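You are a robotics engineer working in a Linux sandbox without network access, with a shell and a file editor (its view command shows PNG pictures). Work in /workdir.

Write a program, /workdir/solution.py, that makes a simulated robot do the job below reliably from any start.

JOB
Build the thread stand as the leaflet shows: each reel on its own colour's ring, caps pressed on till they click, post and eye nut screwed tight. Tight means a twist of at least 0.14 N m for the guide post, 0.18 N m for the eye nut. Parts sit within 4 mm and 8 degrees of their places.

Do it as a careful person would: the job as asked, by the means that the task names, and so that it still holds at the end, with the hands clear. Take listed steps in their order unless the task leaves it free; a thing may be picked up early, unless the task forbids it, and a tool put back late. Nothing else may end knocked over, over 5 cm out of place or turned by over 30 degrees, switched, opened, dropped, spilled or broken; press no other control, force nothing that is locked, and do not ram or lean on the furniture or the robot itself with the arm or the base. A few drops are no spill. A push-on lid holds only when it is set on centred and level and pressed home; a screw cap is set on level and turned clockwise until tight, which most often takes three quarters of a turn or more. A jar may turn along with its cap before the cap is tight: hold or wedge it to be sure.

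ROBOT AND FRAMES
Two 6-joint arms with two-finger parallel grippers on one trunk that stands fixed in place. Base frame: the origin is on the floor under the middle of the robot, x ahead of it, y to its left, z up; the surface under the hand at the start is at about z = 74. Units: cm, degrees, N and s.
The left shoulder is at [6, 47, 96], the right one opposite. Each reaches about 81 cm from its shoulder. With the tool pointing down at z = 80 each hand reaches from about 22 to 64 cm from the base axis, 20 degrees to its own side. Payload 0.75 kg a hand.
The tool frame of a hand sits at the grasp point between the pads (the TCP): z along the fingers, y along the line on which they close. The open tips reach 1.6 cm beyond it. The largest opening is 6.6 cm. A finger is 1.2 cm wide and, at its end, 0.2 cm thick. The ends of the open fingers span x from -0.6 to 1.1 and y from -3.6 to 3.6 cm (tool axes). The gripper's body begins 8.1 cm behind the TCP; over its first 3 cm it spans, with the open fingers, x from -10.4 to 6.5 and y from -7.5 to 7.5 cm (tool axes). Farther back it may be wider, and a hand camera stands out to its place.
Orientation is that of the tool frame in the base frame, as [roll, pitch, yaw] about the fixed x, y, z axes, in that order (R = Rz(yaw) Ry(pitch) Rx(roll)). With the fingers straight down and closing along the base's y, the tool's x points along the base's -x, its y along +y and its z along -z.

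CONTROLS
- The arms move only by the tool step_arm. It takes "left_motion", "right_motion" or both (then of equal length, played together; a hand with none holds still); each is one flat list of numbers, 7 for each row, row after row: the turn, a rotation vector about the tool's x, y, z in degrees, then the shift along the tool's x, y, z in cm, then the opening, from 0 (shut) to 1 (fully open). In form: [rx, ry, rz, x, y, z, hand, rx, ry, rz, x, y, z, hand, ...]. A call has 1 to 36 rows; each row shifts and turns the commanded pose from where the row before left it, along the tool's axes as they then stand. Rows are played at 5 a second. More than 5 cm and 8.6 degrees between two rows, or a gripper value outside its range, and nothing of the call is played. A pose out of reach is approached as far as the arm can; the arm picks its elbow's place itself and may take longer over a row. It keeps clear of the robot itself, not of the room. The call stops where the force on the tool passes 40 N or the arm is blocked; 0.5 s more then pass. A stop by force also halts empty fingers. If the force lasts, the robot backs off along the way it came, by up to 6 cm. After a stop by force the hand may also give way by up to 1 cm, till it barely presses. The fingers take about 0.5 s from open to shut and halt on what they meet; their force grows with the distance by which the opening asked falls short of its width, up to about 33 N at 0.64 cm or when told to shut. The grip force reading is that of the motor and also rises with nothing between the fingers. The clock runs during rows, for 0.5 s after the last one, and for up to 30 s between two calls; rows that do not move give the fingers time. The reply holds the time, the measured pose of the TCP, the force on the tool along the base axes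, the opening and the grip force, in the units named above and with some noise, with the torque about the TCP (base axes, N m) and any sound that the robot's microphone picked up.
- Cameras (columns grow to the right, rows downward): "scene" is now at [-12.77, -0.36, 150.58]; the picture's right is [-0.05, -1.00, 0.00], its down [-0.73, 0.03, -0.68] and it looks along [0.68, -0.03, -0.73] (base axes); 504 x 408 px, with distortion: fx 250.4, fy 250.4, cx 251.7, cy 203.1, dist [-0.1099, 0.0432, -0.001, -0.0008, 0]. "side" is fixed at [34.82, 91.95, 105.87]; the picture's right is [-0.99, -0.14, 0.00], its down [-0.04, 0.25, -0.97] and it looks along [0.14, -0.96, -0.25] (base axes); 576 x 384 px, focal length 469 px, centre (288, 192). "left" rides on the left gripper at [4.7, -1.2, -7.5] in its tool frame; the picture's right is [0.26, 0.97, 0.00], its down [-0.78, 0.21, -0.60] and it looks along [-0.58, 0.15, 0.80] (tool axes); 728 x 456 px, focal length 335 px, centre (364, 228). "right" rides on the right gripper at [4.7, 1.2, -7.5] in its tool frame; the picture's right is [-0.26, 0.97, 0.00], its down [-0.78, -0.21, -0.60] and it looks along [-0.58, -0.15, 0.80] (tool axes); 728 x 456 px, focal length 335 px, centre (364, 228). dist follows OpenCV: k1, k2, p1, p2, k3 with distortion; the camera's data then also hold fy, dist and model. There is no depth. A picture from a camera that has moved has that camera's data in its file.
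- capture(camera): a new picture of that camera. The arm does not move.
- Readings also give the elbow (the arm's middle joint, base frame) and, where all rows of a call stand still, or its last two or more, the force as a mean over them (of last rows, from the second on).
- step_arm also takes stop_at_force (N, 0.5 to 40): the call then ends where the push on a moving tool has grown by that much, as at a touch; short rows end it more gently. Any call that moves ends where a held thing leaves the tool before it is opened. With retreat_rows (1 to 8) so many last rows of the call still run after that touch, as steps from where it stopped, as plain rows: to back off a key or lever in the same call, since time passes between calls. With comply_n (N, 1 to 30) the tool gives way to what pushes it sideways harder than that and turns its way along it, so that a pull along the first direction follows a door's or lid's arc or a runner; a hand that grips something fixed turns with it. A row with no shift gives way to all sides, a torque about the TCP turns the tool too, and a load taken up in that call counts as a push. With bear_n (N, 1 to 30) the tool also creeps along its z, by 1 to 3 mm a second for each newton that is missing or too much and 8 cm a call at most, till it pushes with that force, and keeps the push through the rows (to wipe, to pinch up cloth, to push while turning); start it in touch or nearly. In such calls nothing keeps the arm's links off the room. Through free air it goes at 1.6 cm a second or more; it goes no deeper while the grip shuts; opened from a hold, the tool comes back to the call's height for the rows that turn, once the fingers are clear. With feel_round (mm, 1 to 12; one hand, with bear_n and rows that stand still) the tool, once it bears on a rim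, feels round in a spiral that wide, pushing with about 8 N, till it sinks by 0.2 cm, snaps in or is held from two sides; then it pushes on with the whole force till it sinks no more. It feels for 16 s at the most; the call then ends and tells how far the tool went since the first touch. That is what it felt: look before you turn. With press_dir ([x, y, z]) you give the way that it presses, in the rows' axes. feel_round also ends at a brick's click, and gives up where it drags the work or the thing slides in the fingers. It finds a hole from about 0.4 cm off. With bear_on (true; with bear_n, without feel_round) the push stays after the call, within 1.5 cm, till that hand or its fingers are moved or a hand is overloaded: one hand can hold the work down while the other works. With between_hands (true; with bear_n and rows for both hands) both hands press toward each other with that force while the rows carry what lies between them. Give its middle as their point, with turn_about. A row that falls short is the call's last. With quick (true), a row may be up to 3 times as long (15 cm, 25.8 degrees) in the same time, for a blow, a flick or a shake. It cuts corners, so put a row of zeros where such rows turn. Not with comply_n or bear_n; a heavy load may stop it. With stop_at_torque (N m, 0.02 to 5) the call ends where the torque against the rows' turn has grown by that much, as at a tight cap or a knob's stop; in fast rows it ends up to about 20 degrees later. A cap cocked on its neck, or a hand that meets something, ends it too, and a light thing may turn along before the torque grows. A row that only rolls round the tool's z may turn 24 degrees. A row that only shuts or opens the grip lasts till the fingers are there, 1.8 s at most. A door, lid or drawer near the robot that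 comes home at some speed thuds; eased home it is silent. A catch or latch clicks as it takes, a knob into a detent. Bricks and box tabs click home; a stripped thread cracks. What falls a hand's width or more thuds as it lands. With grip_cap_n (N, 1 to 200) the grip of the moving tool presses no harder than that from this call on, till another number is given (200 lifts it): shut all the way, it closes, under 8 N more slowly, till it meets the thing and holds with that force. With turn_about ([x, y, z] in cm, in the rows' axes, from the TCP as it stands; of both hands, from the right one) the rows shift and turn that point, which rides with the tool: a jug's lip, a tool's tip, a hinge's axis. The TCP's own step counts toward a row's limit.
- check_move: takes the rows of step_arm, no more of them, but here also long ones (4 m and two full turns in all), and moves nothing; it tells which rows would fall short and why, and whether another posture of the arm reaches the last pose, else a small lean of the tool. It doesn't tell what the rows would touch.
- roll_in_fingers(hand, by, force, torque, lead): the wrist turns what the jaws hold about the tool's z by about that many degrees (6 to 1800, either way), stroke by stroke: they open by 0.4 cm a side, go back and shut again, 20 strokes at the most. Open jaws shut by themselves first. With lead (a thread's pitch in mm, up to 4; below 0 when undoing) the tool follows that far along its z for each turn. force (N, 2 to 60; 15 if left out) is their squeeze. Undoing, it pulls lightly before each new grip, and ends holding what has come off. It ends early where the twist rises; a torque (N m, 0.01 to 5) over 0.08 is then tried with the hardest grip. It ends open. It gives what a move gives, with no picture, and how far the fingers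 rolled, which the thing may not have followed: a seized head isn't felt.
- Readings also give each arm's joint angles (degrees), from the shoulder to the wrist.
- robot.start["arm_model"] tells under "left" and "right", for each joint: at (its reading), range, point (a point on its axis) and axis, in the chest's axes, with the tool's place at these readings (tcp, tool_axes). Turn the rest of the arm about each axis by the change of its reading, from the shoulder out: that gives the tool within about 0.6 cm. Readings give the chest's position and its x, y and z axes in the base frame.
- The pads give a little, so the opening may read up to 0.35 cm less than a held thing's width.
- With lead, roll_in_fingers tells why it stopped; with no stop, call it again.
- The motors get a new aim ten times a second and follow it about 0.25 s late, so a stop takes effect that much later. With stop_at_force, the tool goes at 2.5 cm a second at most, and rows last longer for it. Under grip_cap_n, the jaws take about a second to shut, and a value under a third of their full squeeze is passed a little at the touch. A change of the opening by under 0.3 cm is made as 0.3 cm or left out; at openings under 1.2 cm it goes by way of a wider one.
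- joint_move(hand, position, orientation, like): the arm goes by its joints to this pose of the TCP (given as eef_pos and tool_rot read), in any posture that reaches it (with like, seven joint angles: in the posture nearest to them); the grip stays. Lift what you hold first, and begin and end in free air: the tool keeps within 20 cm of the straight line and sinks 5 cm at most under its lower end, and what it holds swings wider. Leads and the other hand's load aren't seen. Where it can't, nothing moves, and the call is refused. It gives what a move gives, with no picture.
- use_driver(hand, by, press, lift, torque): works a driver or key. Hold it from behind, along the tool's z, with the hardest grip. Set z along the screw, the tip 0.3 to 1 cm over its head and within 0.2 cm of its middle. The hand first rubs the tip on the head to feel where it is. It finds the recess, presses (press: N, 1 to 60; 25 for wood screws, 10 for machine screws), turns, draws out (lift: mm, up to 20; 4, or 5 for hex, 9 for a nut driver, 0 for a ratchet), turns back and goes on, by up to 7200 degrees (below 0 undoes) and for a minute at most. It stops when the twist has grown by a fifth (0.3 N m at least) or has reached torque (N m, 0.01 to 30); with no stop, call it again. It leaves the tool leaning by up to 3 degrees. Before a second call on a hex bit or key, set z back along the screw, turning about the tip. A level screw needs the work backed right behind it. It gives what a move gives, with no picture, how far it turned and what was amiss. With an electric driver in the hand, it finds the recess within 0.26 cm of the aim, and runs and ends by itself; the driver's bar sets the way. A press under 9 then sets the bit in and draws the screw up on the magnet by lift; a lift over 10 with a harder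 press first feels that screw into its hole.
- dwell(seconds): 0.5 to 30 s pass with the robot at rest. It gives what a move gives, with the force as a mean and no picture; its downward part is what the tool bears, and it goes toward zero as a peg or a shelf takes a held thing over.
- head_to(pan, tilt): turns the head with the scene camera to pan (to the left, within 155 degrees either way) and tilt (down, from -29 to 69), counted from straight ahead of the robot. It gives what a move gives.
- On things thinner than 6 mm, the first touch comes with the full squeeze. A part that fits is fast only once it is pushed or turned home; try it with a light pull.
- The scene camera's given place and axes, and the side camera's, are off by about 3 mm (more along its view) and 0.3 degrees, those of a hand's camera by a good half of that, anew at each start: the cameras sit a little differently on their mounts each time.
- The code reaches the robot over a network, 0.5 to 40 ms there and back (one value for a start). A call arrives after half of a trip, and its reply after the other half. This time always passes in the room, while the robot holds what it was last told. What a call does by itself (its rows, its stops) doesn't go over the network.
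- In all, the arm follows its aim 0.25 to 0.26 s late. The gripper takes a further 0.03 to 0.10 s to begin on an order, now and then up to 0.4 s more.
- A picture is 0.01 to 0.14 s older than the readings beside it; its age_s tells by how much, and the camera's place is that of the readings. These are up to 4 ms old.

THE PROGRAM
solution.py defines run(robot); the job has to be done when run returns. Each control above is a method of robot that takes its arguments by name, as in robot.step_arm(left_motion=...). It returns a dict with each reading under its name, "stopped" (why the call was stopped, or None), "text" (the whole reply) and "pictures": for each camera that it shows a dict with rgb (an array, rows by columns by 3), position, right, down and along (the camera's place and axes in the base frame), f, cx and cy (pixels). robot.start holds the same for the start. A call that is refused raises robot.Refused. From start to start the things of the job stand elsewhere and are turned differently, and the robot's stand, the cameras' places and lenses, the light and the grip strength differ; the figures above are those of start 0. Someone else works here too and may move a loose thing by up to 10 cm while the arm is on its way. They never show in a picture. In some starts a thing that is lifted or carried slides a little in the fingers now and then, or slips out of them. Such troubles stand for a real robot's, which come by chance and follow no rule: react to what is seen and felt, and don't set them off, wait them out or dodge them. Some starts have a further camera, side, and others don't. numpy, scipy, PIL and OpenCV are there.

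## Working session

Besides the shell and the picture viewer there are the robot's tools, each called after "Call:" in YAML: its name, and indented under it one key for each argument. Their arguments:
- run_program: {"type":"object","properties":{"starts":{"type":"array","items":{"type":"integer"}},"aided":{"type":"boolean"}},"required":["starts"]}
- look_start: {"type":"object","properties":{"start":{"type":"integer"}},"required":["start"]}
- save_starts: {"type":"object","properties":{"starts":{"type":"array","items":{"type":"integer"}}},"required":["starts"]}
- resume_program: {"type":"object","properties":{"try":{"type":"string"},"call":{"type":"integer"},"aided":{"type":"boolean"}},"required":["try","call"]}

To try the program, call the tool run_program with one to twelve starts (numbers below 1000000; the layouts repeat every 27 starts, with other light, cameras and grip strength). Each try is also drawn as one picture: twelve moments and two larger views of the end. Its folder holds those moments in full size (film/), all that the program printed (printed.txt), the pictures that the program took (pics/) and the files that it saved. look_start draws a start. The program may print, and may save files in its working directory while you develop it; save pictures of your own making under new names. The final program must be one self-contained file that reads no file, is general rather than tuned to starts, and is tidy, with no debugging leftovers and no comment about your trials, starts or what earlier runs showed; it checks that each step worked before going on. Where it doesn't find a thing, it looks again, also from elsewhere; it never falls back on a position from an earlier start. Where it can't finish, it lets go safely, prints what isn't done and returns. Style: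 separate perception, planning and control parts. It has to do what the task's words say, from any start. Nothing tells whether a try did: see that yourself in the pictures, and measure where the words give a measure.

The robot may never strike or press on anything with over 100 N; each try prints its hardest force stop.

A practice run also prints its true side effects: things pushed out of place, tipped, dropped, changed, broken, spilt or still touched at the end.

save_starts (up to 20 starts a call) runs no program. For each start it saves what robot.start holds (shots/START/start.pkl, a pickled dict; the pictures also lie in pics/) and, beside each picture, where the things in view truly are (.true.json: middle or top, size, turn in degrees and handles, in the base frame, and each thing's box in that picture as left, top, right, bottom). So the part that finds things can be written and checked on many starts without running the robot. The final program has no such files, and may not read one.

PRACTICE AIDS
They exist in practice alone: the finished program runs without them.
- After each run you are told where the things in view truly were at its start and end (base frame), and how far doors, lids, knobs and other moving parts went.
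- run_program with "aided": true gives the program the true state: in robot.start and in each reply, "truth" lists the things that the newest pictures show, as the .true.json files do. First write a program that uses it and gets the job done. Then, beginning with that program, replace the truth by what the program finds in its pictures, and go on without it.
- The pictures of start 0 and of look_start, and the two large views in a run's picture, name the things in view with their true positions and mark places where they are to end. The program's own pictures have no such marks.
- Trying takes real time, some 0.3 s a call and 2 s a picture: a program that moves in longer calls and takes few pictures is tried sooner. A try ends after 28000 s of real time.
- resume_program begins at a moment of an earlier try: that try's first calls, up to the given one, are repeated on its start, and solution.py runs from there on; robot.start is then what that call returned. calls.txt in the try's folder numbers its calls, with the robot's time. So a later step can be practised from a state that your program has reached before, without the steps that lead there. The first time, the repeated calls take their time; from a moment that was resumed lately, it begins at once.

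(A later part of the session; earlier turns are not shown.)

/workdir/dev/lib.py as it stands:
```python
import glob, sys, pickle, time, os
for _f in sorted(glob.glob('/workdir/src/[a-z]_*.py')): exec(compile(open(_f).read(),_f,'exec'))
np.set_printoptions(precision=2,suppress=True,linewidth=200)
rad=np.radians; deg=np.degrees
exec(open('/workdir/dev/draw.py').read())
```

```bash
cd /workdir; cat src/p_job.py; cat dev/harness.py
```

```text
# =============================================================================
# The job
# =============================================================================

class Scout:
    """Both hands, what they know of the bench, and how they find out."""

    def __init__(self, robot):
        self.robot = robot
        self.hands = [Hand(robot, side) for side in SIDES]
        self.chains = [hand.chain for hand in self.hands]
        self.calibration = Calibration(dict(zip(SIDES, self.chains)))
        self.bench = None
        self.album = []     # the hands' pictures of the survey
        self.whim = np.random.default_rng(0)    # so that a second look isn't from where the first one was

    def room(self, *without):
        return Room(self.bench.solids(*without))

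    def airspace(self):
        return Room(self.bench.solids() + self.bench.doubtful())

    def parked(self, hand):
        return hand.chain.ideal_joints(hand.chain.shoulder * [1, 1.08, 1] + [25, 0, 8], tool_rot(0.0, 0.0))

    def is_parked(self, hand):
        return np.abs(hand.goal - self.parked(hand)).max() < 0.1

    def park(self, *hands):
        for hand in hands:
            if not (self.is_parked(hand) or hand.travel(self.airspace(), self.parked(hand), 3)):
                raise Trouble(f"the {hand.side} hand found no free way back")

    def move(self, hand, q, margin=2.5):
        """One hand works at a time, while the other waits at its side of the table."""
        self.park(*[other for other in self.hands if other is not hand])
        if not hand.travel(self.airspace(), q, margin):
            self.park(hand)
            if not hand.travel(self.airspace(), q, margin):
                raise Trouble(f"the {hand.side} hand found no free way")

    def overview(self):
        picture = self.robot.capture(camera="scene")["pictures"]["scene"]
        return View(picture, picture["position"], picture_axes(picture), [s for h in self.hands for s in h.solids()])

    def find_bench(self):
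        for hand in self.hands:
            up = rising(hand.chain, hand.goal, max(0.0, 106 - hand.pose()[0][2]))
            hand.opening = Gripper.WIDEST
            hand.follow(np.vstack([up, between(hand.chain, up[-1], self.parked(hand))]))
        for pan, tilt in ((0, 50), (12, 44), (-12, 56)):
            self.robot.head_to(pan=pan, tilt=tilt)
            view = self.overview()
            mat, base = find_mat(view), find_base(view, WORK_MIDDLE, WORK_HALF)
            if mat and base:
                Fit(base, [view], [], [0.5, 0.5, 0.01, 0.001, 0.001, 0.05], (4, 3))
                self.bench = Bench(mat, base, find_leaflet(view, mat))
                self.bench.loose = self.bench.stocked()
                return
        raise Trouble("the kit isn't to be seen")

    def sight_base(self, view, doubt):
        """Fit the base's rings in a hand's picture; `doubt` is how far off it may seem to be."""
        base = self.bench.base
        seen = find_base(view, base.at[:2], (10 + doubt, 10 + doubt), np.arange(-doubt, doubt + 0.1, 1.0),
                         base.yaw + np.radians(np.arange(-2 * doubt, 2 * doubt + 1, 3)))
        if seen is None:
            return None
        fit = Fit(seen, [view], self.bench.screens(base), [2, 2, 2, 0.1, 0.1, 0.1], (10, 7, 5, 3, 2, 2))
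        return fit if fit.support > 0.6 and fit.count > 150 else None

    def calibrate(self, hand):
        """Look at the base from postures that differ widely, the first ones from well above it."""
        for distances, margin, doubt in (((32, 38), 7, 6), ((20, 26, 32), 3, 2)):
            choices = viewpoints(hand.chain, self.airspace(), self.bench.base.at, distances, margin)
            choices = choices[np.abs(choices[:, 3]) < 1.5]
            for q in unlike(choices, hand.goal, 7) if doubt < 6 else choices[np.argsort(effort(hand.goal, choices))[:12:6]]:
                self.move(hand, q, margin)
                self.album.append(hand.look())
                fit = self.sight_base(self.album[-1], doubt)
                if fit:
                    self.calibration.add(hand.side, self.album[-1], fit)
                    self.bench.base = self.calibration.base
        if len(self.calibration.sightings[hand.side]) < 5:
            raise Trouble(f"the {hand.side} hand can't make out the base")

    def refine_mat(self):
        bench = self.bench
        others = [part for part in bench.loose if part.shape not in (SPINDLE, POST)]
        Fit(bench.mat, [view.update() for view in self.album], bench.screens(), [0.7, 0.7, 0.01, 0.001, 0.001, 0.02], (12, 8, 5, 3))
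        bench.loose = bench.stocked() + others

    def look_at(self, place, count=2, distances=(20, 24), slant=0.0):
        """Pictures of a place by one hand, from directions that differ, about `slant` off the upright."""
        room, screens = self.airspace(), [s for s in self.bench.screens() if s.gap(place) > 0.3]
        probes = place + np.vstack([circle(1.2, 0, 6)[0], [0, 0, 0]])
        options = []
        for hand in self.hands:
            q = viewpoints(hand.chain, room, place, distances, 2.5, (-30, -15, 0, 15, 30))
            eyes = np.reshape([hand.chain.eye(one)[0] for one in q], (-1, 3))
            aslant = 3 * np.square(np.arccos(unit(eyes - place)[:, 2]) - slant) + 0.5 * self.whim.random(len(q))
            cost = effort(hand.goal, q) + aslant + 2 * self.is_parked(hand)
            for i in np.argsort(cost)[:40]:
                hidden = 8 * np.any([screen.hides(probes, eyes[i]) for screen in screens], 0).mean()
                options.append((cost[i] + hidden, hidden + aslant[i] / 2, hand, q[i], unit(eyes[i] - place)))
        views = []
        while options and len(views) < count:
            _, _, hand, q, sight = min(options, key=lambda option: option[0])
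            self.move(hand, q)
            views.append(hand.look())
            options = [(effort(q, o[3]) + o[1], *o[1:]) for o in options if o[2] is hand and angle_between(o[4], sight) > 0.33]
        return views

    def showing(self, views, point):
        """Those of the views that have the point well in sight."""
        around = [screen for screen in self.bench.screens() if screen.gap(point) > 1.5]
        return [view for view in views if view.shows(point[None], around, border=35)[0]]

    def recheck(self, views, place):
        """Follow the known parts round a place in these pictures.  Gives those that are gone."""
        bench, gone = self.bench, []
        for part in bench.loose:
            if np.linalg.norm((part.at - place)[:2]) < 12 and self.showing(views, part.at):
                fit = follow_up(part, self.showing(views, part.at), bench)
                if fit.clear:
                    part.at, part.rot = fit.thing.at, fit.thing.rot
                elif fit.count > 40:
                    gone.append(part)
        bench.loose = [part for part in bench.loose if part not in gone]
        bench.lost += gone
        return gone

    def notice(self, views, place):
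        """Bring what is known of the loose parts round a place up to date."""
        bench = self.bench
        leads = [(2, part.kind, part.at) for part in self.recheck(views, place)]
        for view in views:
            search = Search(view, bench, place[:2], (14, 14), 0.25)
            leads += [(value, kind, at) for kind in bench.missing() for value, at in search.spots(kind, 3) if value > 0.2]
        leads += [(0, kind, place) for kind in bench.missing()]
        tried, found = [], []
        for _, kind, at in sorted(leads, key=lambda lead: -lead[0]):
            fresh = all(k != kind or np.linalg.norm(at - a) > 1.2 for k, a in tried)
            if fresh and bench.base.inside(at) < 0 and self.showing(views, at) and all(p.gap(at) > 0.2 for p in bench.loose):
                tried.append((kind, at))
                found.append(identify(kind, self.showing(views, at), bench, at, 1.8))
        for part in bench.lost:
            if np.linalg.norm((part.at - place)[:2]) < 12:
                if part.shape in (SPINDLE, POST) and part.axis[2] > 0.9:
                    fit = find_standing(part.shape, views, bench, part.along(0), 11)
                    found.append((fit.support * fit.clear, fit.thing))
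                if bench.base.inside(place) > -1:
                    found.append(identify(part.kind, views, bench, bench.base.at + UP, 7, on_base=True))
        for score, part in sorted(found, key=lambda entry: -entry[0]):
            if score > 0.45 and part.kind in bench.missing() and not any(map(part.overlaps, bench.parts())):
                bench.add(part)

    def study(self, place):
        views = self.look_at(place)
        if views:
            self.notice(views, place)
        return views

    def hunt(self):
        """Find the parts whose places aren't known: first where the head's camera sees
        their colours, then wherever else they could lie.  Gives the pictures taken."""
        bench, views = self.bench, []
        self.park(*self.hands)
        search = Search(self.overview(), bench, WORK_MIDDLE, WORK_HALF, 0.3)
        leads = [(value, kind, at) for kind in bench.missing() for value, at in search.spots(kind)]
        leads += [(0.15, part.kind, bench.base.at + UP) for part in bench.lost]
        for x, y in zip(*grid(np.arange(29.0, 68, 12.5), np.arange(-45.0, 46, 15))):
            at = np.array([x, y, Bench.FELT + 1])
            hidden = 1 - search.clear[np.linalg.norm(search.points - at, axis=-1) < 9].mean()
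            near = max([1 - np.linalg.norm((part.at - at)[:2]) / 30 for part in bench.lost] + [0])
            if all(sheet.gap(at) > 0 for sheet in bench.leaflet):
                leads.append((0.05 * (hidden + near), None, at))
        last = self.hands[1].pose()[0]
        while bench.missing():
            leads = [(value, kind, at) for value, kind, at in leads
                     if kind is None or kind in bench.missing() and all(part.gap(at) > 1.0 for part in bench.loose)]
            if not leads:
                break
            likely = min(0.5, 0.8 * max(value for value, _, _ in leads))
            lead = min((lead for lead in leads if lead[0] >= likely),
                       key=lambda lead: np.linalg.norm(lead[2] - last) + 40 * (lead[2][1] * last[1] < 0))
            last = lead[2]
            leads = [other for other in leads if np.linalg.norm(other[2] - last) > 2]
            views += self.study(last)
        return views

    def refit_base(self, views):
        """Follow the base, with all that is on it, to where these pictures show it."""
        base = copy.copy(self.bench.base)
        fit = Fit(base, views, self.bench.screens(self.bench.base) + self.carried(views[-1]),
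                  [0.3, 0.3, 0.2, 0.006, 0.006, 0.03], (14, 9, 5, 3, 2))
        if fit.count > 40 and fit.support < 0.45:
            self.relocate_base()
            raise Trouble("the base wasn't where it had been")
        if fit.count > 40:
            self.bench.move_base(base)

    def carried(self, view):
        return [hand.held.placed(*hand.chain.pose(view.q)) for hand in self.hands if hand.held]

    def relocate_base(self):
        """Find the base anew, first with the head's camera and then with a hand's."""
        bench = self.bench
        self.park(*self.hands)
        bench.move_base(find_base(self.overview(), WORK_MIDDLE, WORK_HALF, bench=bench) or bench.base)
        for _ in range(3):
            for view in self.look_at(bench.base.at + 1.5 * UP, 1, (26, 30)):
                yaws = bench.base.yaw + np.radians(np.arange(-12, 13, 3))
                bench.move_base(find_base(view, bench.base.at[:2], (15, 15), yaws=yaws, bench=bench) or bench.base)
                fit = Fit(copy.copy(bench.base), [view], bench.screens(bench.base),
                          [0.6, 0.6, 0.2, 0.004, 0.004, 0.06], (14, 10, 7, 5, 3, 2))
                if fit.support > 0.55 and fit.count > 70:
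                    bench.move_base(Base([*fit.thing.at[:2], Bench.BASE_TOP], rot_z(fit.thing.yaw)))
                    return
        raise Trouble("the base isn't to be seen")

    def trace(self):
        """Find out what became of the parts that have gone missing."""
        bench = self.bench
        for part in bench.lost[:]:
            if part in bench.lost:
                self.study(np.r_[part.at[:2], bench.floor(part.at) + 1])
        if bench.lost:
            self.hunt()
        bench.lost = []

    def survey(self):
        self.calibration.add_place(self.bench.base, 0.6)
        for hand in self.hands:
            self.calibrate(hand)
        self.refine_mat()
        self.album += self.hunt()
        self.refine_mat()
        return True
exec(open('/workdir/dev/lib.py').read())
import traceback,time,resource
T0=time.time(); TRUTH=[]; SEEN={}
class Rec:
    def __init__(s,robot): s.r=robot; s.start=robot.start; s.Refused=robot.Refused; s.n=0; s.truth=None; s.time=0; s.log=[]; s.limit=1e9
    wall=1e9; job=None
    def watch(s,truth):
        TRUTH.append((s.n,s.time,truth))
        for t in truth:
            if not isinstance(t,dict) or 'centre' not in t: continue
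            c=np.array(t['centre']); old=SEEN.setdefault(t['name'],[])
            if all(np.linalg.norm(c-o)>0.8 for o in old):
                old.append(c); near=bool(s.job) and any(np.linalg.norm(h.pose()[0]-c)<10 and h.held for h in s.job.hands)
                if not near and s.job and len(s.job.album)>8 and s.job.bench.base.inside(c)<0 and all(np.linalg.norm(p.at-c)>0.8 for p in s.job.bench.loose+s.job.bench.lost): log('      TRUTH #%d'%s.n,t['name'],c.tolist(),t.get('tilt'))
    def __getattr__(s,n):
        def f(**k):
            r=getattr(s.r,n)(**k); s.n+=1
            if n!='capture':
                s.time=r['time']
                x=[l for l in r['text'].split('\n') if not l.startswith(('left_','right_','chest','head','time','left joints','right joints'))]
                if x or r['stopped']: log('   #%d'%s.n,n,r['stopped'],str(x)[:200])
                if s.time>getattr(s,'limit'): raise SystemExit('time limit')
                if time.time()-T0>s.wall: raise SystemExit('wall limit')
            elif r.get('truth'):
                try: s.watch(r['truth'])
                except Exception as e: log('watch',repr(e))
            if n!='capture' and r.get('truth') and TRUTH[-1:] and r['truth']!=TRUTH[-1][2] or n!='capture' and r.get('truth') and not TRUTH:
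                try: s.watch(r['truth'])
                except Exception as e: log('watch',repr(e))
            return r
        return f
def fmt(v): return '['+' '.join('%.2f'%x for x in v)+']'
def dump(w,name):
    r=w.robot; w.robot=None
    for h in w.hands: h.robot=None; h.reply={k:v for k,v in h.reply.items() if k not in('pictures','truth')}
    al=w.album; w.album=[]
    def plain(o):
        if isinstance(o,Shape): return ('shape',o.name)
        if isinstance(o,type) and o.__module__ not in('numpy','builtins') or isinstance(o,type) and o.__name__ in globals(): return ('class',o.__name__)
    class P(pickle.Pickler):
        def persistent_id(s,o): return plain(o)
    P(open(name,'wb')).dump((r.n,{k:v for k,v in w.__dict__.items() if not callable(v)}))
    w.robot=r; w.album=al
    for h in w.hands: h.robot=r
def undump(name,r,cls):
    class U(pickle.Unpickler):
        def persistent_load(s,i): return globals()[i[1].upper()] if i[0]=='shape' else globals().get(i[1]) or getattr(np.random,i[1])
    n,d=U(open(name,'rb')).load(); w=cls.__new__(cls); w.__dict__.update(d); w.robot=r
    for h in w.hands:
        h.robot=r
        if 'aim' in h.__dict__: h.command=h.chain.ideal_pose(h.__dict__.pop('aim'))
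    if r: r.n=n
    return w
SHOTS=[]
def shot(view,things,solids,text,**k):
    SHOTS.append(overlay(view,things,solids,size=260,text=text,**k))
def flush():
    for i in range(0,len(SHOTS),30): sheet(SHOTS[i:i+30],6,'sheet%d.jpg'%(i//30))
def instrument(r):
    g=globals()
    def wrap(cls,name,before=None,after=None):
        f=getattr(cls,name)
        def h(self,*a,**k):
            if before: before(self,*a)
            out=f(self,*a,**k)
            if after: after(self,out,*a)
            return out
        setattr(cls,name,h)
    def lean(c,q): return int(deg(math.acos(min(1,-c.pose(q)[1][2,2]))))
    def pitch(h): return int(deg(math.atan2(-h.axis[0],-h.axis[2])))
    T=lambda:'#%d t%d'%(r.n,r.time); S={}
    def parts(ps): return [(p.kind,p.at.round(1).tolist(),int(deg(math.acos(np.clip(p.axis[2],-1,1))))) for p in ps]
    wrap(Scout,'find_bench',lambda s:setattr(r,'job',s))
    wrap(Scout,'relocate_base',None,lambda s,o:log(T(),'relocated',fmt(s.bench.base.at),'%.1f'%deg(s.bench.base.yaw)))
    wrap(Mover,'take',lambda s,h,p,hold,q,room:log(T(),'take',p.kind,h.side,fmt(p.at),fmt(p.axis),'lean',lean(h.chain,q),'pitch',pitch(hold),'hold',fmt(hold.at)),
         lambda s,o,h,*a:log('    held',fmt(h.held.at),pitch(h.held),'w',h.width))
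    wrap(Mover,'set_down',lambda s,h,rest,q:log(T(),'set_down',fmt(rest.at),fmt(rest.axis),'lean',lean(h.chain,q)),lambda s,o,*a:log('    left',parts(s.bench.loose[-1:])))
    wrap(Scout,'study',lambda s,p:S.update(l=list(s.bench.loose)),lambda s,o,p:log(T(),'study',fmt(p),len(o),'+',parts([x for x in s.bench.loose if x not in S['l']]),'-',parts([x for x in S['l'] if x not in s.bench.loose]),'missing',s.bench.missing()))
    wrap(Scout,'survey',None,lambda s,o:(log(T(),'surveyed'),dump(s,'surveyed.pkl')))
    wrap(Mover,'haul',lambda s,st:log(T(),'haul',fmt(s.bench.base.at),[fmt(x) for x in st]),lambda s,o,st:log('    base',fmt(s.bench.base.at)))
    wrap(Builder,'install',lambda s,seat:dump(s,'at_%d.pkl'%r.n))
    wrap(Builder,'enter',lambda s,h,seat,q:(S.update(n=0),log(T(),'enter',seat,'lean',lean(h.chain,q))),lambda s,o,h,seat,q:STAT.append((seat.shape.name[:3],S['n'])))
    wrap(Builder,'screw',lambda s,seat:log(T(),'screw',seat,'lift %.2f'%(seat.part.at[2]-seat.filled().at[2])))
    wrap(Builder,'stroke',lambda s,h,sh,at,f:log('   ',T(),'stroke',fmt(at),'idle %.2f'%np.median(f),end=''),lambda s,o,h,*a:log(' ->',o,'j6 %.0f'%deg(h.q[5]),'w',h.width))
    wrap(Hand,'twist',None,lambda s,o,*a:(a or S.get('tw')!=r.n) and (S.update(tw=r.n),log(' %s%.2f'%('*'*bool(a),o),end='')))
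    wrap(Builder,'tighten',lambda *a:log(' TIGHTEN',end=''))
    wrap(Job,'recover',lambda s:log(T(),'recover',[(h.side,h.width,h.held and h.held.kind) for h in s.hands]))
    wrap(Hand,'trim',None,lambda s,o,*a:o or log('      trim failed',T()))
    def rel(h,seat):
        e=h.place(h.held.along(0))-seat.mouth(); ra=unit((seat.mouth()-h.chain.shoulder)*[1,1,0]); return 'r %.2f t %.2f z %.2f'%(e@ra,e@np.cross(UP,ra),e[2])
    wrap(Builder,'push_in',lambda s,h,seat,rim:(S.update(seat=seat,n=S.get('n',0)+1),log('   ',T(),'hover',rel(h,seat),end='')),lambda s,o,h,seat,rim:(log(' | end',rel(h,seat),o,'sunk %.2f'%(rim-h.place(Gripper.PAD)[2]) if rim else ''),S.update(seat=None)))
    wrap(Hand,'peck',None,lambda h,o,*a:S.get('seat') and log(' | peck',rel(h,S['seat']),end=''))
    wrap(Hand,'bear',None,lambda h,o,*a:log(' | bear',rel(h,S['seat']),'Fz %.0f'%h.force[2],end=''))
    def sighted(s,o,h,seat,views):
        if len(views)==2: shot(views[-1],[h.held.placed(*views[-1].chain.pose(views[-1].q)),seat.host.part if seat.host else s.bench.base],[],'#%d %s'%(r.n,seat.kind),centre=seat.mouth(),w=int(3*335/np.linalg.norm(seat.mouth()-views[-1].at)))
    wrap(Builder,'sight_seat',None,sighted)
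    hi=g['held_in']
    def held_in(view,held,*a):
        out=hi(view,held,*a); d=out.at-held.at
        if np.abs(d).max()>0.15 or out is held or angle_between(out.axis,held.axis)>0.07: log('      in hand',T(),'UNSEEN' if out is held else 'moved',fmt(d),'%.1f deg'%deg(angle_between(out.axis,held.axis))); shot(view,[out.placed(*view.chain.pose(view.q))],[],'#%d held'%r.n)
        return out
    g['held_in']=held_in
    fu=g['follow_up']
    def follow_up(part,views,bench,*a):
        out=fu(part,views,bench,*a)
        if not a and (not out.clear or np.linalg.norm(part.at-out.thing.at)>0.45): log('      follow_up',part.kind,'%.2f/%d'%(out.support,out.count),fmt(out.thing.at-part.at)); shot(views[-1],[out.thing],bench.screens(part),'#%d follow %.2f'%(r.n,out.support))
        return out
    g['follow_up']=follow_up
    si=g['seen_in']
    def seen_in(seat,views):
        out=si(seat,views); log('    seen',seat,'%.2f/%d'%(out.support,out.count),fmt(out.thing.at-seat.filled().at),'%.1f'%deg(angle_between(out.thing.axis,UP)))
        if out.support<0.55 or not out.clear: shot(views[-1],[out.thing],seat.bench.screens(seat.part),'#%d seen %.2f'%(r.n,out.support))
        return out
    g['seen_in']=seen_in
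STAT=[]; LOG=[]
def log(*a,end='\n'): LOG.append(' '.join(map(str,a))+end)
def devrun(robot,body=None,limit=2200,wall=5400):
    import builtins
    r=Rec(robot); r.limit=robot.start['time']+limit; r.wall=wall; instrument(r)
    def both(*a): builtins.print('#%d t%d'%(r.n,r.time),' '.join(map(str,a))[:330]); log('!!!',*a)
    globals()['print']=both
    try: (body or REAL)(r)
    except BaseException: (log(traceback.format_exc()),both(traceback.format_exc()[-300:]))
    flush(); open('log.txt','w').write(''.join(LOG)); pickle.dump(TRUTH,open('truth.pkl','wb')); both('tries',''.join('%s%d'%(x[0][0],x[1]) for x in STAT),'wall %d cpu %d rss %d'%(time.time()-T0,time.process_time(),resource.getrusage(0).ru_maxrss/1000))
REAL=run
import json
from PIL import Image
def loadview(f,C,width=4):
    p={k:(np.array(v) if isinstance(v,list) else v) for k,v in json.load(open(f)).items()}; p['rgb']=np.array(Image.open(f[:-4]+'png').convert('RGB')); side=f[:-5].split('_')[-1]
    if side not in C: return View(p,p['position'],picture_axes(p))
    c=C[side]; R=picture_axes(p)@c.eye_rot.T; return HandView(p,c,c.ideal_joints(p['position']-R@c.eye_at,R),width)
```

```bash
cd /workdir; cat src/c_shapes.py
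```

```text
# =============================================================================
# Shapes
# =============================================================================

class Block:
    """A convex solid given by its corners."""

    def __init__(self, corners, planes=None):
        self.corners = np.asarray(corners, float)
        if planes is None:
            planes = np.unique(ConvexHull(self.corners).equations.round(5), axis=0)
        self.planes = planes

    @classmethod
    def box(cls, x, y, z):
        return cls(list(itertools.product(x, y, z)))

    def placed(self, at, rot):
        normals = self.planes[:, :3] @ rot.T
        return Block(at + self.corners @ rot.T, np.c_[normals, self.planes[:, 3] - normals @ at])

    @functools.lru_cache(64)
    def dots(self, spacing):
        """Its corners, and points about that far apart between them."""
        between = np.vstack([np.linspace(a, b, int(np.linalg.norm(b - a) / spacing) + 2)
                             for a, b in itertools.combinations(self.corners, 2)])
        between = between[self.gap(between) > -0.01]
        first = np.unique(np.floor(between / spacing), axis=0, return_index=True)[1]
        return np.vstack([self.corners, between[first]])

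    def gap(self, points):
        return (points @ self.planes[:, :3].T + self.planes[:, 3]).max(-1)

    def hides(self, points, eye):
        """Does it stand between each point and the eye?"""
        near = points @ self.planes[:, :3].T + self.planes[:, 3] - 0.05
        far = self.planes[:, :3] @ eye + self.planes[:, 3] - 0.05
        cross = near / np.where(np.abs(near - far) < 1e-9, 1e-9, near - far)
        enter = np.where((near > 0) & (far <= 0), cross, 0).max(1)
        leave = np.where((near <= 0) & (far > 0), cross, 1).min(1)
        return (enter < leave) & ~((near > 0) & (far > 0)).any(1)


class Shape:
    """A turned solid.  Its outline (radius, height) runs from the underside round
    the outside to the top; `creases` names the corners that show as lines.  `ring` gives
    the middle's height, the radius and the wire's radius of a ring that stands on its top."""

    CELL = 0.02

    def __init__(self, name, outline, creases, ring=None):
        self.name = name
        outline = np.array(outline, float)
        self.length = sum(ring) if ring else outline[:, 1].max()
        self.ring = ring and (ring[0] - self.length / 2, *ring[1:])
        self.radius = outline[:, 0].max()
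        self.outline = outline - [0, self.length / 2]
        self.creases = creases
        step = np.roll(outline, -1, 0) - outline
        self.normals = unit(np.c_[step[:, 1], -step[:, 0]])
        size = np.ceil(np.array([self.radius + 0.5, self.length + 1]) / self.CELL).astype(int)
        solid = np.zeros(size[::-1], np.uint8)
        cv2.fillPoly(solid, [np.round((outline + [0, 0.5]) / self.CELL).astype(np.int32)], 1)
        self.field = self.CELL * (cv2.distanceTransform(1 - solid, cv2.DIST_L2, 5)
                                  - cv2.distanceTransform(solid, cv2.DIST_L2, 5))

    @functools.cache
    def dots(self, spacing):
        hull = self.outline
        if self.ring:
            arc = np.linspace(0.5, np.pi, 6)
            hull = np.vstack([hull[:-1], [0, self.ring[0]] + sum(self.ring[1:]) * np.c_[np.sin(arc), -np.cos(arc)]])
        rims = np.vstack([np.linspace(a, b, int(np.linalg.norm(b - a) / spacing) + 2)[1:]
                          for a, b in zip(hull, hull[1:])])
        return np.vstack([circle(r, z, int(2 * np.pi * r / spacing) + 1)[0] for r, z in rims])

    def gap(self, r, z):
        z = z + self.length / 2 + 0.5
        rows, columns = self.field.shape
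        i = np.clip(z / self.CELL + 0.5, 0, rows - 1).astype(int)
        j = np.minimum(r / self.CELL + 0.5, columns - 1).astype(int)
        return self.field[i, j] + np.hypot(z - i * self.CELL, r - j * self.CELL)


SPINDLE = Shape("spindle", [(0, 0), (0.4, 0), (0.49, 0.12), (0.49, 1.45), (0.71, 1.45), (0.71, 6.66), (0.43, 7.45),
                            (0.285, 7.45), (0.285, 8.14), (0.16, 8.3), (0, 8.3)], (4, 6, 7))
REEL = Shape("reel", [(0.845, 0), (0.99, 0), (0.99, 0.43), (1.12, 0.43), (1.37, 0.66), (1.37, 5.14), (1.12, 5.37),
                      (0.99, 5.37), (0.99, 5.8), (0.845, 5.8)], (0, 1, 2, 7, 8, 9))
CAP = Shape("cap", [(0, 0), (1.2, 0), (1.245, 0.06), (1.245, 1.0), (1.215, 1.1), (0, 1.1)], (1, 4))
DISC = Shape("disc", [(0.34, 0), (1.7, 0), (1.82, 0.14), (1.82, 0.66), (1.63, 0.89), (0.48, 0.9), (0.34, 0.73)],
             (1, 3, 4, 5, 6))
NUT = Shape("nut", [(0, 0), (1.17, 0), (1.24, 0.11), (1.24, 1.13), (1.16, 1.25), (1.0, 1.25), (0.52, 1.5), (0, 1.56)],
            (1, 3, 4, 5), ring=(2.27, 0.69, 0.14))
POST = Shape("post", [(0, 0), (0.895, 0), (0.895, 1.4), (0.49, 1.85), (0.49, 10.7), (1.26, 10.7), (1.26, 13.42),
                      (1.1, 13.53), (0.275, 13.53), (0.275, 15.1), (0.19, 15.2), (0, 15.2)], (1, 2, 5, 6, 8))
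STUD = Shape("stud", [(0, 0), (0.39, 0), (0.39, 0.9), (0.28, 1.1), (0, 1.1)], (1, 3))


def circle(radius, height, count):
    """Points of a circle round the z axis and its tangents there."""
    a = (np.arange(count) + 0.5) * 2 * np.pi / count
    c, s = np.cos(a), np.sin(a)
    return np.c_[radius * c, radius * s, np.full(count, height)], np.c_[-s, c, 0 * a]


class Part:
    """A shape at a place; `at` is its middle and the z of `rot` its axis."""

    def __init__(self, shape, at, axis=UP, kind=None):
        self.shape, self.kind = shape, kind
        self.at = np.array(at, float)
        self.rot = frame_about(unit(np.array(axis, float)))

    @property
    def axis(self):
        return self.rot[:, 2]

    def along(self, height):
        """The point of its axis that far from its lower end."""
        return self.at + (height - self.shape.length / 2) * self.axis

    def resting(self, floor):
        """The height of its middle when it rests on a floor."""
        return floor + (self.shape.outline @ [math.hypot(*self.axis[:2]), -self.axis[2]]).max()

    def placed(self, at, rot):
        return Part(self.shape, at + rot @ self.at, rot @ self.axis, self.kind)

    def overlaps(self, other):
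        core = min(self.shape.radius, self.shape.length / 2, other.shape.radius)
        return np.linalg.norm(self.at - other.at) < 1.5 * core or other.gap(self.dots(1.0)).min() < -0.4

    def dots(self, spacing):
        """Points about that far apart all over it."""
        return self.at + self.shape.dots(spacing) @ self.rot.T

    def gap(self, points):
        x, y, z = np.moveaxis((points - self.at) @ self.rot, -1, 0)
        gap = self.shape.gap(np.hypot(x, y), z)
        if self.shape.ring:
            height, radius, wire = self.shape.ring
            gap = np.minimum(gap, np.hypot(np.hypot(x, z - height) - radius, y) - wire)
        return gap

    def hides(self, points, eye):
        rays = unit(eye - points)
        reach = math.hypot(self.shape.radius, self.shape.length / 2)
        nearest = np.einsum("ij,ij->i", self.at - points, rays)
        travel = np.maximum(nearest - reach, 0.1)
        hidden = np.zeros(len(points), bool)
        for least in np.geomspace(0.1, reach / 4, 16):
            gap = self.gap(points + travel[:, None] * rays)
            hidden |= gap < -0.015
            travel += np.maximum(gap, least)
        return hidden

    def lines(self, eye, spacing):
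        """Points of the lines that it shows to an eye, and the lines' directions."""
        shape = self.shape
        e = self.rot.T @ (eye - self.at)
        off, toward = max(math.hypot(e[0], e[1]), 1e-6), math.atan2(e[1], e[0])
        points, tangents = [], []
        for i, (r, z) in enumerate(shape.outline):
            if r == 0:
                continue
            p, t = circle(r, z, int(np.clip(2 * np.pi * r / spacing, 10, 56)))
            outward = p[:, :2] @ e[:2] / r - r
            (ar, az), (br, bz) = shape.normals[i - 1], shape.normals[i]
            before, after = ar * outward + az * (e[2] - z) > 0, br * outward + bz * (e[2] - z) > 0
            shown = (before & after) if i in shape.creases else np.zeros(len(p), bool)
            if ar * bz - az * br > 0:
                shown |= before != after
            points.append(p[shown])
            tangents.append(t[shown])
            r2, z2 = shape.outline[(i + 1) % len(shape.outline)]
            cosine = (r - bz * (e[2] - z) / br) / off if br > 0.3 else 2
            count = int(math.hypot(r2 - r, z2 - z) / spacing + 0.5)
            if abs(cosine) < 1 and count:
                share = (np.arange(count)[:, None] + 0.5) / count
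                for a in (toward - math.acos(cosine), toward + math.acos(cosine)):
                    c, s = math.cos(a), math.sin(a)
                    step = np.array([(r2 - r) * c, (r2 - r) * s, z2 - z])
                    points.append([r * c, r * s, z] + share * step)
                    tangents.append(np.tile(unit(step), (count, 1)))
        if shape.ring:
            height, radius, wire = shape.ring
            p, t = (v[:, [0, 2, 1]] for v in circle(radius, 0, int(np.clip(2 * np.pi * radius / spacing, 8, 24))))
            p[:, 2] += height
            points += [p + sign * wire * unit(np.cross(t, e - p)) for sign in (1, -1)]
            tangents += [t, t]
        points, tangents = self.at + np.vstack(points) @ self.rot.T, np.vstack(tangents) @ self.rot.T
        shown = ~self.hides(points, eye)
        return points[shown], tangents[shown]


class Base:
    """The stand's base; `at` is the middle of its top."""

    COLOURS = ("green", "blue", "silver", "teal")
    HOLES = 4.21 * np.array([[1, 1, 0], [1, -1, 0], [-1, -1, 0], [-1, 1, 0]])
    RING = (1.565, 2.32)
    HEIGHT = 3.2
    BODY = Block.box((-7.5, 7.5), (-7.5, 7.5), (-HEIGHT, 0))

    def __init__(self, at, rot):
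        self.at, self.rot = np.array(at, float), rot

    @property
    def yaw(self):
        return math.atan2(self.rot[1, 0], self.rot[0, 0])

    def hole(self, colour):
        return self.at + self.rot @ self.HOLES[self.COLOURS.index(colour)]

    def inside(self, points):
        """How far inside its border the points lie, seen from above."""
        return (7.5 - np.abs((points - self.at) @ self.rot)[..., :2]).min(-1)

    def solids(self):
        return [self.BODY.placed(self.at, self.rot), Part(STUD, self.at + STUD.length / 2 * UP)]

    def lines(self, eye, spacing):
        rings = [circle(r, 0, 36) for r in self.RING]
        points = np.vstack([hole + p for hole in self.HOLES for p, _ in rings])
        tangents = np.vstack([t for _ in self.HOLES for _, t in rings])
        return self.at + points @ self.rot.T, tangents @ self.rot.T


class Mat:
    """The felted board that the kit comes on, with the spindles' rack and the post's
    peg; `at` is the middle of its top."""

    HALF = np.array([15.0, 35.0])
    THICK = 1.1
    BODY = Block.box((-HALF[0], HALF[0]), (-HALF[1], HALF[1]), (-THICK, 0))
    RACK = Block.box((5.5, 8.5), (11.5, 31.5), (0, 1.55))
    SPINDLES = np.array([[7, y, 0.1] for y in (14, 19, 24, 29)])
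    PEG = np.array([7, -14, 0])

    def __init__(self, at, rot):
        self.at, self.rot = np.array(at, float), rot

    def solids(self):
        peg = Part(STUD, self.at + self.rot @ self.PEG + STUD.length / 2 * UP)
        return [self.BODY.placed(self.at, self.rot), self.RACK.placed(self.at, self.rot), peg]

    def inside(self, points):
        """How far inside its border the points lie, seen from above."""
        return (self.HALF - np.abs((points - self.at) @ self.rot)[..., :2]).min(-1)

    def lines(self, eye, spacing):
        corners = np.array([[1, 1, 0], [1, -1, 0], [-1, -1, 0], [-1, 1, 0]]) * np.r_[self.HALF - 0.25, 0]
        sides = np.roll(corners, -1, 0) - corners
        points = (corners[:, None] + np.linspace(0.03, 0.97, 50)[:, None] * sides[:, None]).reshape(-1, 3)
        return self.at + points @ self.rot.T, np.repeat(unit(sides), 50, 0) @ self.rot.T


class Gripper:
    """The hand's solids in its tool frame."""

    WIDEST = 6.6
    PAD = np.array([0.35, 0.0, 1.5])       # where parts are taken, midway between the fingers' end edges
    BLADE = Block([(x, y, 1.5) for x in (-0.03, 0.97) for y in (0, 0.25)]
                  + [(x, y, -4.3) for x in (-1.0, 2.35) for y in (0.45, 2.5)])
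    ROOT = Block([(x, y, -4.3) for x in (-1.0, 2.35) for y in (0.45, 2.5)] + [(3.25, y, -5.5) for y in (0.7, 3.5)]
                 + [(x, y, -8.1) for x in (-1.7, 3.25) for y in (0.7, 4.2)])
    BODY = [Block.box((-3, 2.5), (-7.5, 7.5), (-12, -8.1)), Block.box((-10.4, -2), (-4, 4), (-14, -8.1)),
            Block.box((2.5, 6.5), (-3, 3), (-11, -7.2)), Block.box((-3.5, 3.5), (-3.5, 3.5), (-24, -11))]

    @staticmethod
    def on_pad(points):
        """How far inside the pads' outline the points lie."""
        x, back = points[..., 0], 1.5 - points[..., 2]
        return np.min([back, x + 0.15 + 0.17 * back, 0.97 + 0.24 * back - x, 2 - back], 0)

    @classmethod
    def fingers(cls, opening, blocks=(BLADE, ROOT)):
        return [block.placed(np.array([0, sign * opening / 2, 0]), np.diag([1.0, sign, 1]))
                for block in blocks for sign in (1, -1)]

    @classmethod
    @functools.cache
    def dots(cls, opening):
        """Points that stand for the blades, and sparser ones for the rest."""
        return (np.vstack([b.dots(0.7) for b in cls.fingers(opening, [cls.BLADE])]),
                np.vstack([b.dots(2.0) for b in cls.fingers(opening, [cls.ROOT]) + cls.BODY]))


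def link(a, b, half):
    """A square bar from a to b."""
    return Block.box((-half, half), (-half, half), (-half, np.linalg.norm(b - a) + half)).placed(a, frame_about(unit(b - a)))


class Seat:
    """Where a part belongs: on the base, or on top of the part in the seat `host`."""

    DEPTH = {SPINDLE: 1.45, REEL: 6.85, CAP: 0.8, POST: 1.1, DISC: 1.67, NUT: 0.77}     # how far each goes in or on

    def __init__(self, bench, kind, shape, colour=None, host=None):
        self.bench, self.kind, self.shape, self.colour, self.host = bench, kind, shape, colour, host
        self.depth = self.DEPTH[shape]
        self.part = None        # the part, once it is in or on
        self.done = False       # whether that is home and fast
        self.unsure = False     # whether a part has been at it since it was last inspected
        self.pressed = False    # whether that part was felt or heard to go in
        self.holds = []         # the arms and the axes in their fingers that have been tried for it

    def __str__(self):
        return {SPINDLE: f"spindle in the {self.colour} ring", REEL: f"{self.colour} reel",
                CAP: f"cap on the {self.colour} reel", POST: "guide post", DISC: "tension disc", NUT: "eye nut"}[self.shape]

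    def mouth(self):
        """Where the part's lower end first meets what takes it."""
        if self.host:
            return self.host.part.along(self.host.shape.length)
        return self.bench.base.hole(self.colour) if self.colour else self.bench.base.at + STUD.length * UP

    def filled(self, lift=0.0):
        return Part(self.shape, self.mouth() + (self.shape.length / 2 - self.depth + lift) * UP, UP, self.kind)


class Bench:
    """What is known of the table top."""

    TABLE = 74.0
    FELT = TABLE + Mat.THICK
    BASE_TOP = FELT + Base.HEIGHT
    TRUNK = Block.box((-30, 18.5), (-80, 80), (60, 83.5))
    CLUTTER = Block.box((20, 75), (-60, 60), (TABLE, FELT + 2))

    def __init__(self, mat, base, leaflet):
        self.mat, self.base, self.leaflet = mat, base, leaflet
        self.loose = []
        self.lost = []          # parts as they last were before they went missing
        far_first = sorted(Base.COLOURS, key=lambda colour: -base.hole(colour)[0])
        spindles = [Seat(self, "spindle", SPINDLE, colour) for colour in far_first]
        post = Seat(self, "post", POST)
        self.steps = [spindles, [Seat(self, s.colour, REEL, s.colour, s) for s in spindles],
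                      [Seat(self, "cap", CAP, s.colour, s) for s in spindles],
                      [post], [Seat(self, "disc", DISC, host=post)], [Seat(self, "nut", NUT, host=post)]]
        self.seats = sum(self.steps, [])

    def stocked(self):
        """The spindles in their rack and the post on its peg, as the kit comes."""
        feet = [(SPINDLE, foot) for foot in Mat.SPINDLES] + [(POST, Mat.PEG)]
        return [Part(shape, self.mat.at + self.mat.rot @ foot + shape.length / 2 * UP, UP, shape.name) for shape, foot in feet]

    def missing(self):
        """The kinds of which more are needed than are known to lie about."""
        needed = collections.Counter(seat.kind for seat in self.seats if not seat.part)
        return list(needed - collections.Counter(part.kind for part in self.loose))

    def move_base(self, base):
        turn = base.rot @ self.base.rot.T
        for seat in self.seats:
            if seat.part:
                seat.part = seat.part.placed(base.at - turn @ self.base.at, turn)
        self.base = base

    def mounted(self):
        return [seat.part for seat in self.seats if seat.part]

    def parts(self):
        return self.loose + self.mounted()

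    def add(self, part):
        """Note a loose part that has been found."""
        self.loose.append(part)
        self.settle()

    def settle(self):
        """Forget the losses that have been made good."""
        self.lost = [part for part in self.lost if part.kind in self.missing()]

    def solids(self, *without):
        fixed = [self.TRUNK, *self.leaflet, *self.mat.solids(), *([] if self.base in without else self.base.solids())]
        return fixed + [part for part in self.parts() if part not in without]

    def doubtful(self):
        """Solids that fill the space where parts may lie or stand unnoticed."""
        ghosts = [Block.box(*(part.at[:2, None] + [-11, 11]), (self.TABLE, self.FELT + part.shape.length)) for part in self.lost]
        return [self.CLUTTER, *ghosts]

    def screens(self, *without):
        """What may hide a part.  The mat is left out, as parts may seem to lie a little in it."""
        return [s for s in self.solids(*without) if isinstance(s, Part) or s.corners[:, 2].max() > self.FELT + 1]

    def floor(self, points):
        return np.select([self.base.inside(points) > 0, self.mat.inside(points) > 0], [self.BASE_TOP, self.FELT], self.TABLE)
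```

```bash
cd /workdir; cat dev/past.py; ls runs/020_start286 runs/020_start271; head -60 runs/020_start286/log.txt | cut -c1-260; echo ......; grep -n "green\|!!!" runs/020_start271/log.txt | cut -c1-260 | head -50
```

```text
exec(open('/workdir/dev/harness.py').read())
def W(run,n): return undump(f'/workdir/runs/{run}/at_{n}.pkl',None,Job)
def views(run,w,lo,hi,width=2.4):
    C={h.side:h.chain for h in w.hands}; ns=[int(l.split()[0]) for l in open(f'/workdir/runs/{run}/calls.txt') if 'capture' in l]
    fs=sorted([f for f in glob.glob(f'/workdir/runs/{run}/pics/*.json') if '/000_' not in f and 'true' not in f],key=lambda f:int(os.path.basename(f).split('_')[0]))
    return [(n,loadview(f,C,width)) for n,f in zip(ns[-len(fs):],fs) if lo<=n<=hi]
def crop(v,c,w=2.0,size=390,text=''): return overlay(v,[],centre=c,w=int(w*335/np.linalg.norm(c-v.at)),size=size,text=text)
runs/020_start271:
at_107.pkl
at_140.pkl
at_198.pkl
at_230.pkl
at_258.pkl
at_267.pkl
at_274.pkl
at_281.pkl
at_288.pkl
at_295.pkl
at_302.pkl
at_309.pkl
at_316.pkl
at_323.pkl
at_331.pkl
calls.txt
film
film.png
log.txt
pics
printed.txt
sheet0.jpg
solution.py
surveyed.pkl
truth.pkl

runs/020_start286:
calls.txt
film
film.png
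log.txt
pics
printed.txt
sheet0.jpg
solution.py
surveyed.pkl
truth.pkl
#52 t126 study [45.26 -45.35 76.10] 2 + [('cap', [46.3, -46.6, 74.5], 0), ('nut', [42.0, -39.1, 76.3], 89)] - [] missing ['blue', 'green', 'silver', 'teal', 'cap', 'disc']
#56 t153 study [38.91 -31.52 76.10] 2 + [('teal', [45.8, -18.1, 76.5], 89), ('cap', [38.9, -31.9, 75.7], 0)] - [] missing ['blue', 'green', 'silver', 'cap', 'disc']
#60 t173 study [32.32 -14.27 76.10] 2 + [('cap', [32.2, -14.5, 75.7], 0)] - [] missing ['blue', 'green', 'silver', 'cap', 'disc']
#66 t197 study [56.13 -18.92 76.10] 2 + [('disc', [56.5, -19.3, 75.6], 0)] - [] missing ['blue', 'green', 'silver', 'cap']
#70 t220 study [64.67 -42.73 76.10] 2 + [('green', [65.7, -43.5, 75.3], 90)] - [] missing ['blue', 'silver', 'cap']
#75 t245 study [45.29 11.42 76.10] 2 + [('silver', [44.9, 11.3, 76.5], 89)] - [] missing ['blue', 'cap']
#80 t274 study [50.95 30.83 76.10] 2 + [('blue', [50.9, 30.6, 75.3], 90)] - [] missing ['cap']
#84 t289 study [34.57 32.22 76.10] 2 + [('cap', [34.8, 32.6, 74.5], 0)] - [] missing []
#84 t289 surveyed
      follow_up spindle 0.65/24 [0.04 0.07 -0.06]
#88 t305 study [44.95 11.27 76.49] 2 + [] - [] missing []
!!! Setback: no hand can get at the reel.
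#88 t305 recover [('left', 6.59, None), ('right', 6.59, None)]
#95 t318 study [44.96 11.34 76.45] 2 + [] - [] missing []
!!! Setback: no hand can get at the reel.
#95 t318 recover [('left', 6.59, None), ('right', 6.59, None)]
#102 t334 study [44.95 11.31 76.41] 2 + [] - [] missing []
!!! Setback: no hand can get at the reel.
#102 t334 recover [('left', 6.59, None), ('right', 6.59, None)]
#109 t348 study [44.96 11.30 76.39] 2 + [] - [] missing []
!!! Setback: no hand can get at the reel.
#109 t348 recover [('left', 6.59, None), ('right', 6.59, None)]
#116 t361 study [44.96 11.30 76.40] 2 + [] - [] missing []
!!! Setback: no hand can get at the reel.
#116 t361 recover [('left', 6.59, None), ('right', 6.59, None)]
      follow_up spindle 0.74/22 [0.02 -0.01 -0.09]
#123 t375 study [44.96 11.31 76.44] 2 + [] - [] missing []
!!! Setback: no hand can get at the reel.
#123 t375 recover [('left', 6.59, None), ('right', 6.59, None)]
#130 t390 study [44.97 11.32 76.43] 2 + [] - [] missing []
!!! Setback: no hand can get at the reel.
#130 t390 recover [('left', 6.59, None), ('right', 6.59, None)]
#137 t404 study [44.97 11.32 76.48] 2 + [] - [] missing []
!!! Setback: no hand can get at the reel.
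#137 t404 recover [('left', 6.59, None), ('right', 6.59, None)]
      follow_up spindle 0.33/32 [-0.20 0.16 0.01]
#144 t418 study [44.97 11.32 76.45] 2 + [] - [] missing []
!!! Setback: no hand can get at the reel.
#144 t418 recover [('left', 6.59, None), ('right', 6.59, None)]
      follow_up spindle 0.40/45 [-0.18 0.09 0.03]
      follow_up spindle 0.22/86 [-0.33 -0.08 0.19]
      follow_up spindle 0.73/32 [0.47 -0.71 0.05]
      follow_up spindle 0.08/173 [0.26 0.41 0.05]
      follow_up spindle 0.20/130 [0.07 -0.08 0.09]
#151 t434 study [44.97 11.33 76.47] 2 + [] - [('spindle', [51.2, 6.2, 79.3], 0)] missing ['spindle']
!!! Setback: no hand can get at the reel.
#151 t434 recover [('left', 6.59, None), ('right', 6.59, None)]
      follow_up spindle 0.21/85 [0.19 -0.01 0.04]
      follow_up spindle 0.82/91 [-0.41 -1.09 0.19]
      follow_up spindle 0.82/91 [0.31 0.91 0.14]
#158 t457 study [51.23 6.25 76.10] 2 + [('spindle', [51.1, 6.3, 79.3], 0)] - [] missing []
#162 t493 study [44.90 11.33 76.38] 2 + [] - [] missing []
!!! Giving up: no hand can get at the reel.
!!! Not done: spindle in the blue ring, spindle in the green ring, spindle in the silver ring, spindle in the teal ring, blue reel, green reel, silver reel, teal reel, cap on the blue reel, cap on the green reel, cap on the silver reel, cap on the teal reel, g
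......
1:#54 t127 study [46.74 -41.88 76.10] 2 + [('cap', [53.9, -37.9, 75.6], 0), ('nut', [47.0, -41.1, 76.3], 88)] - [] missing ['green', 'teal', 'blue', 'silver', 'cap', 'disc']
2:#58 t153 study [47.59 -25.07 76.10] 2 + [('cap', [47.3, -24.6, 75.6], 0), ('teal', [36.8, -24.5, 76.4], 89), ('disc', [57.6, -24.1, 75.5], 0)] - [] missing ['green', 'blue', 'silver', 'cap']
3:#63 t180 study [67.28 -31.59 76.10] 2 + [('green', [67.2, -30.7, 75.3], 89)] - [] missing ['blue', 'silver', 'cap']
16:#118 t311 enter spindle in the green ring lean 34
18:    seen spindle in the green ring 0.83/102 [-0.05 0.04 -0.02] 0.5
39:!!! Setback: no hand can get at the reel.
42:!!! Setback: no hand can get at the reel.
45:!!! Setback: no hand can get at the reel.
48:!!! Setback: no hand can get at the reel.
51:!!! Setback: no hand can get at the reel.
54:!!! Setback: no hand can get at the reel.
57:!!! Setback: no hand can get at the reel.
60:!!! Setback: no hand can get at the reel.
63:!!! Setback: no hand can get at the reel.
66:!!! Setback: no hand can get at the reel.
69:!!! Giving up: no hand can get at the reel.
70:!!! Not done: green reel, teal reel, blue reel, silver reel, cap on the green reel, cap on the teal reel, cap on the blue reel, cap on the silver reel, guide post, tension disc, eye nut.
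```

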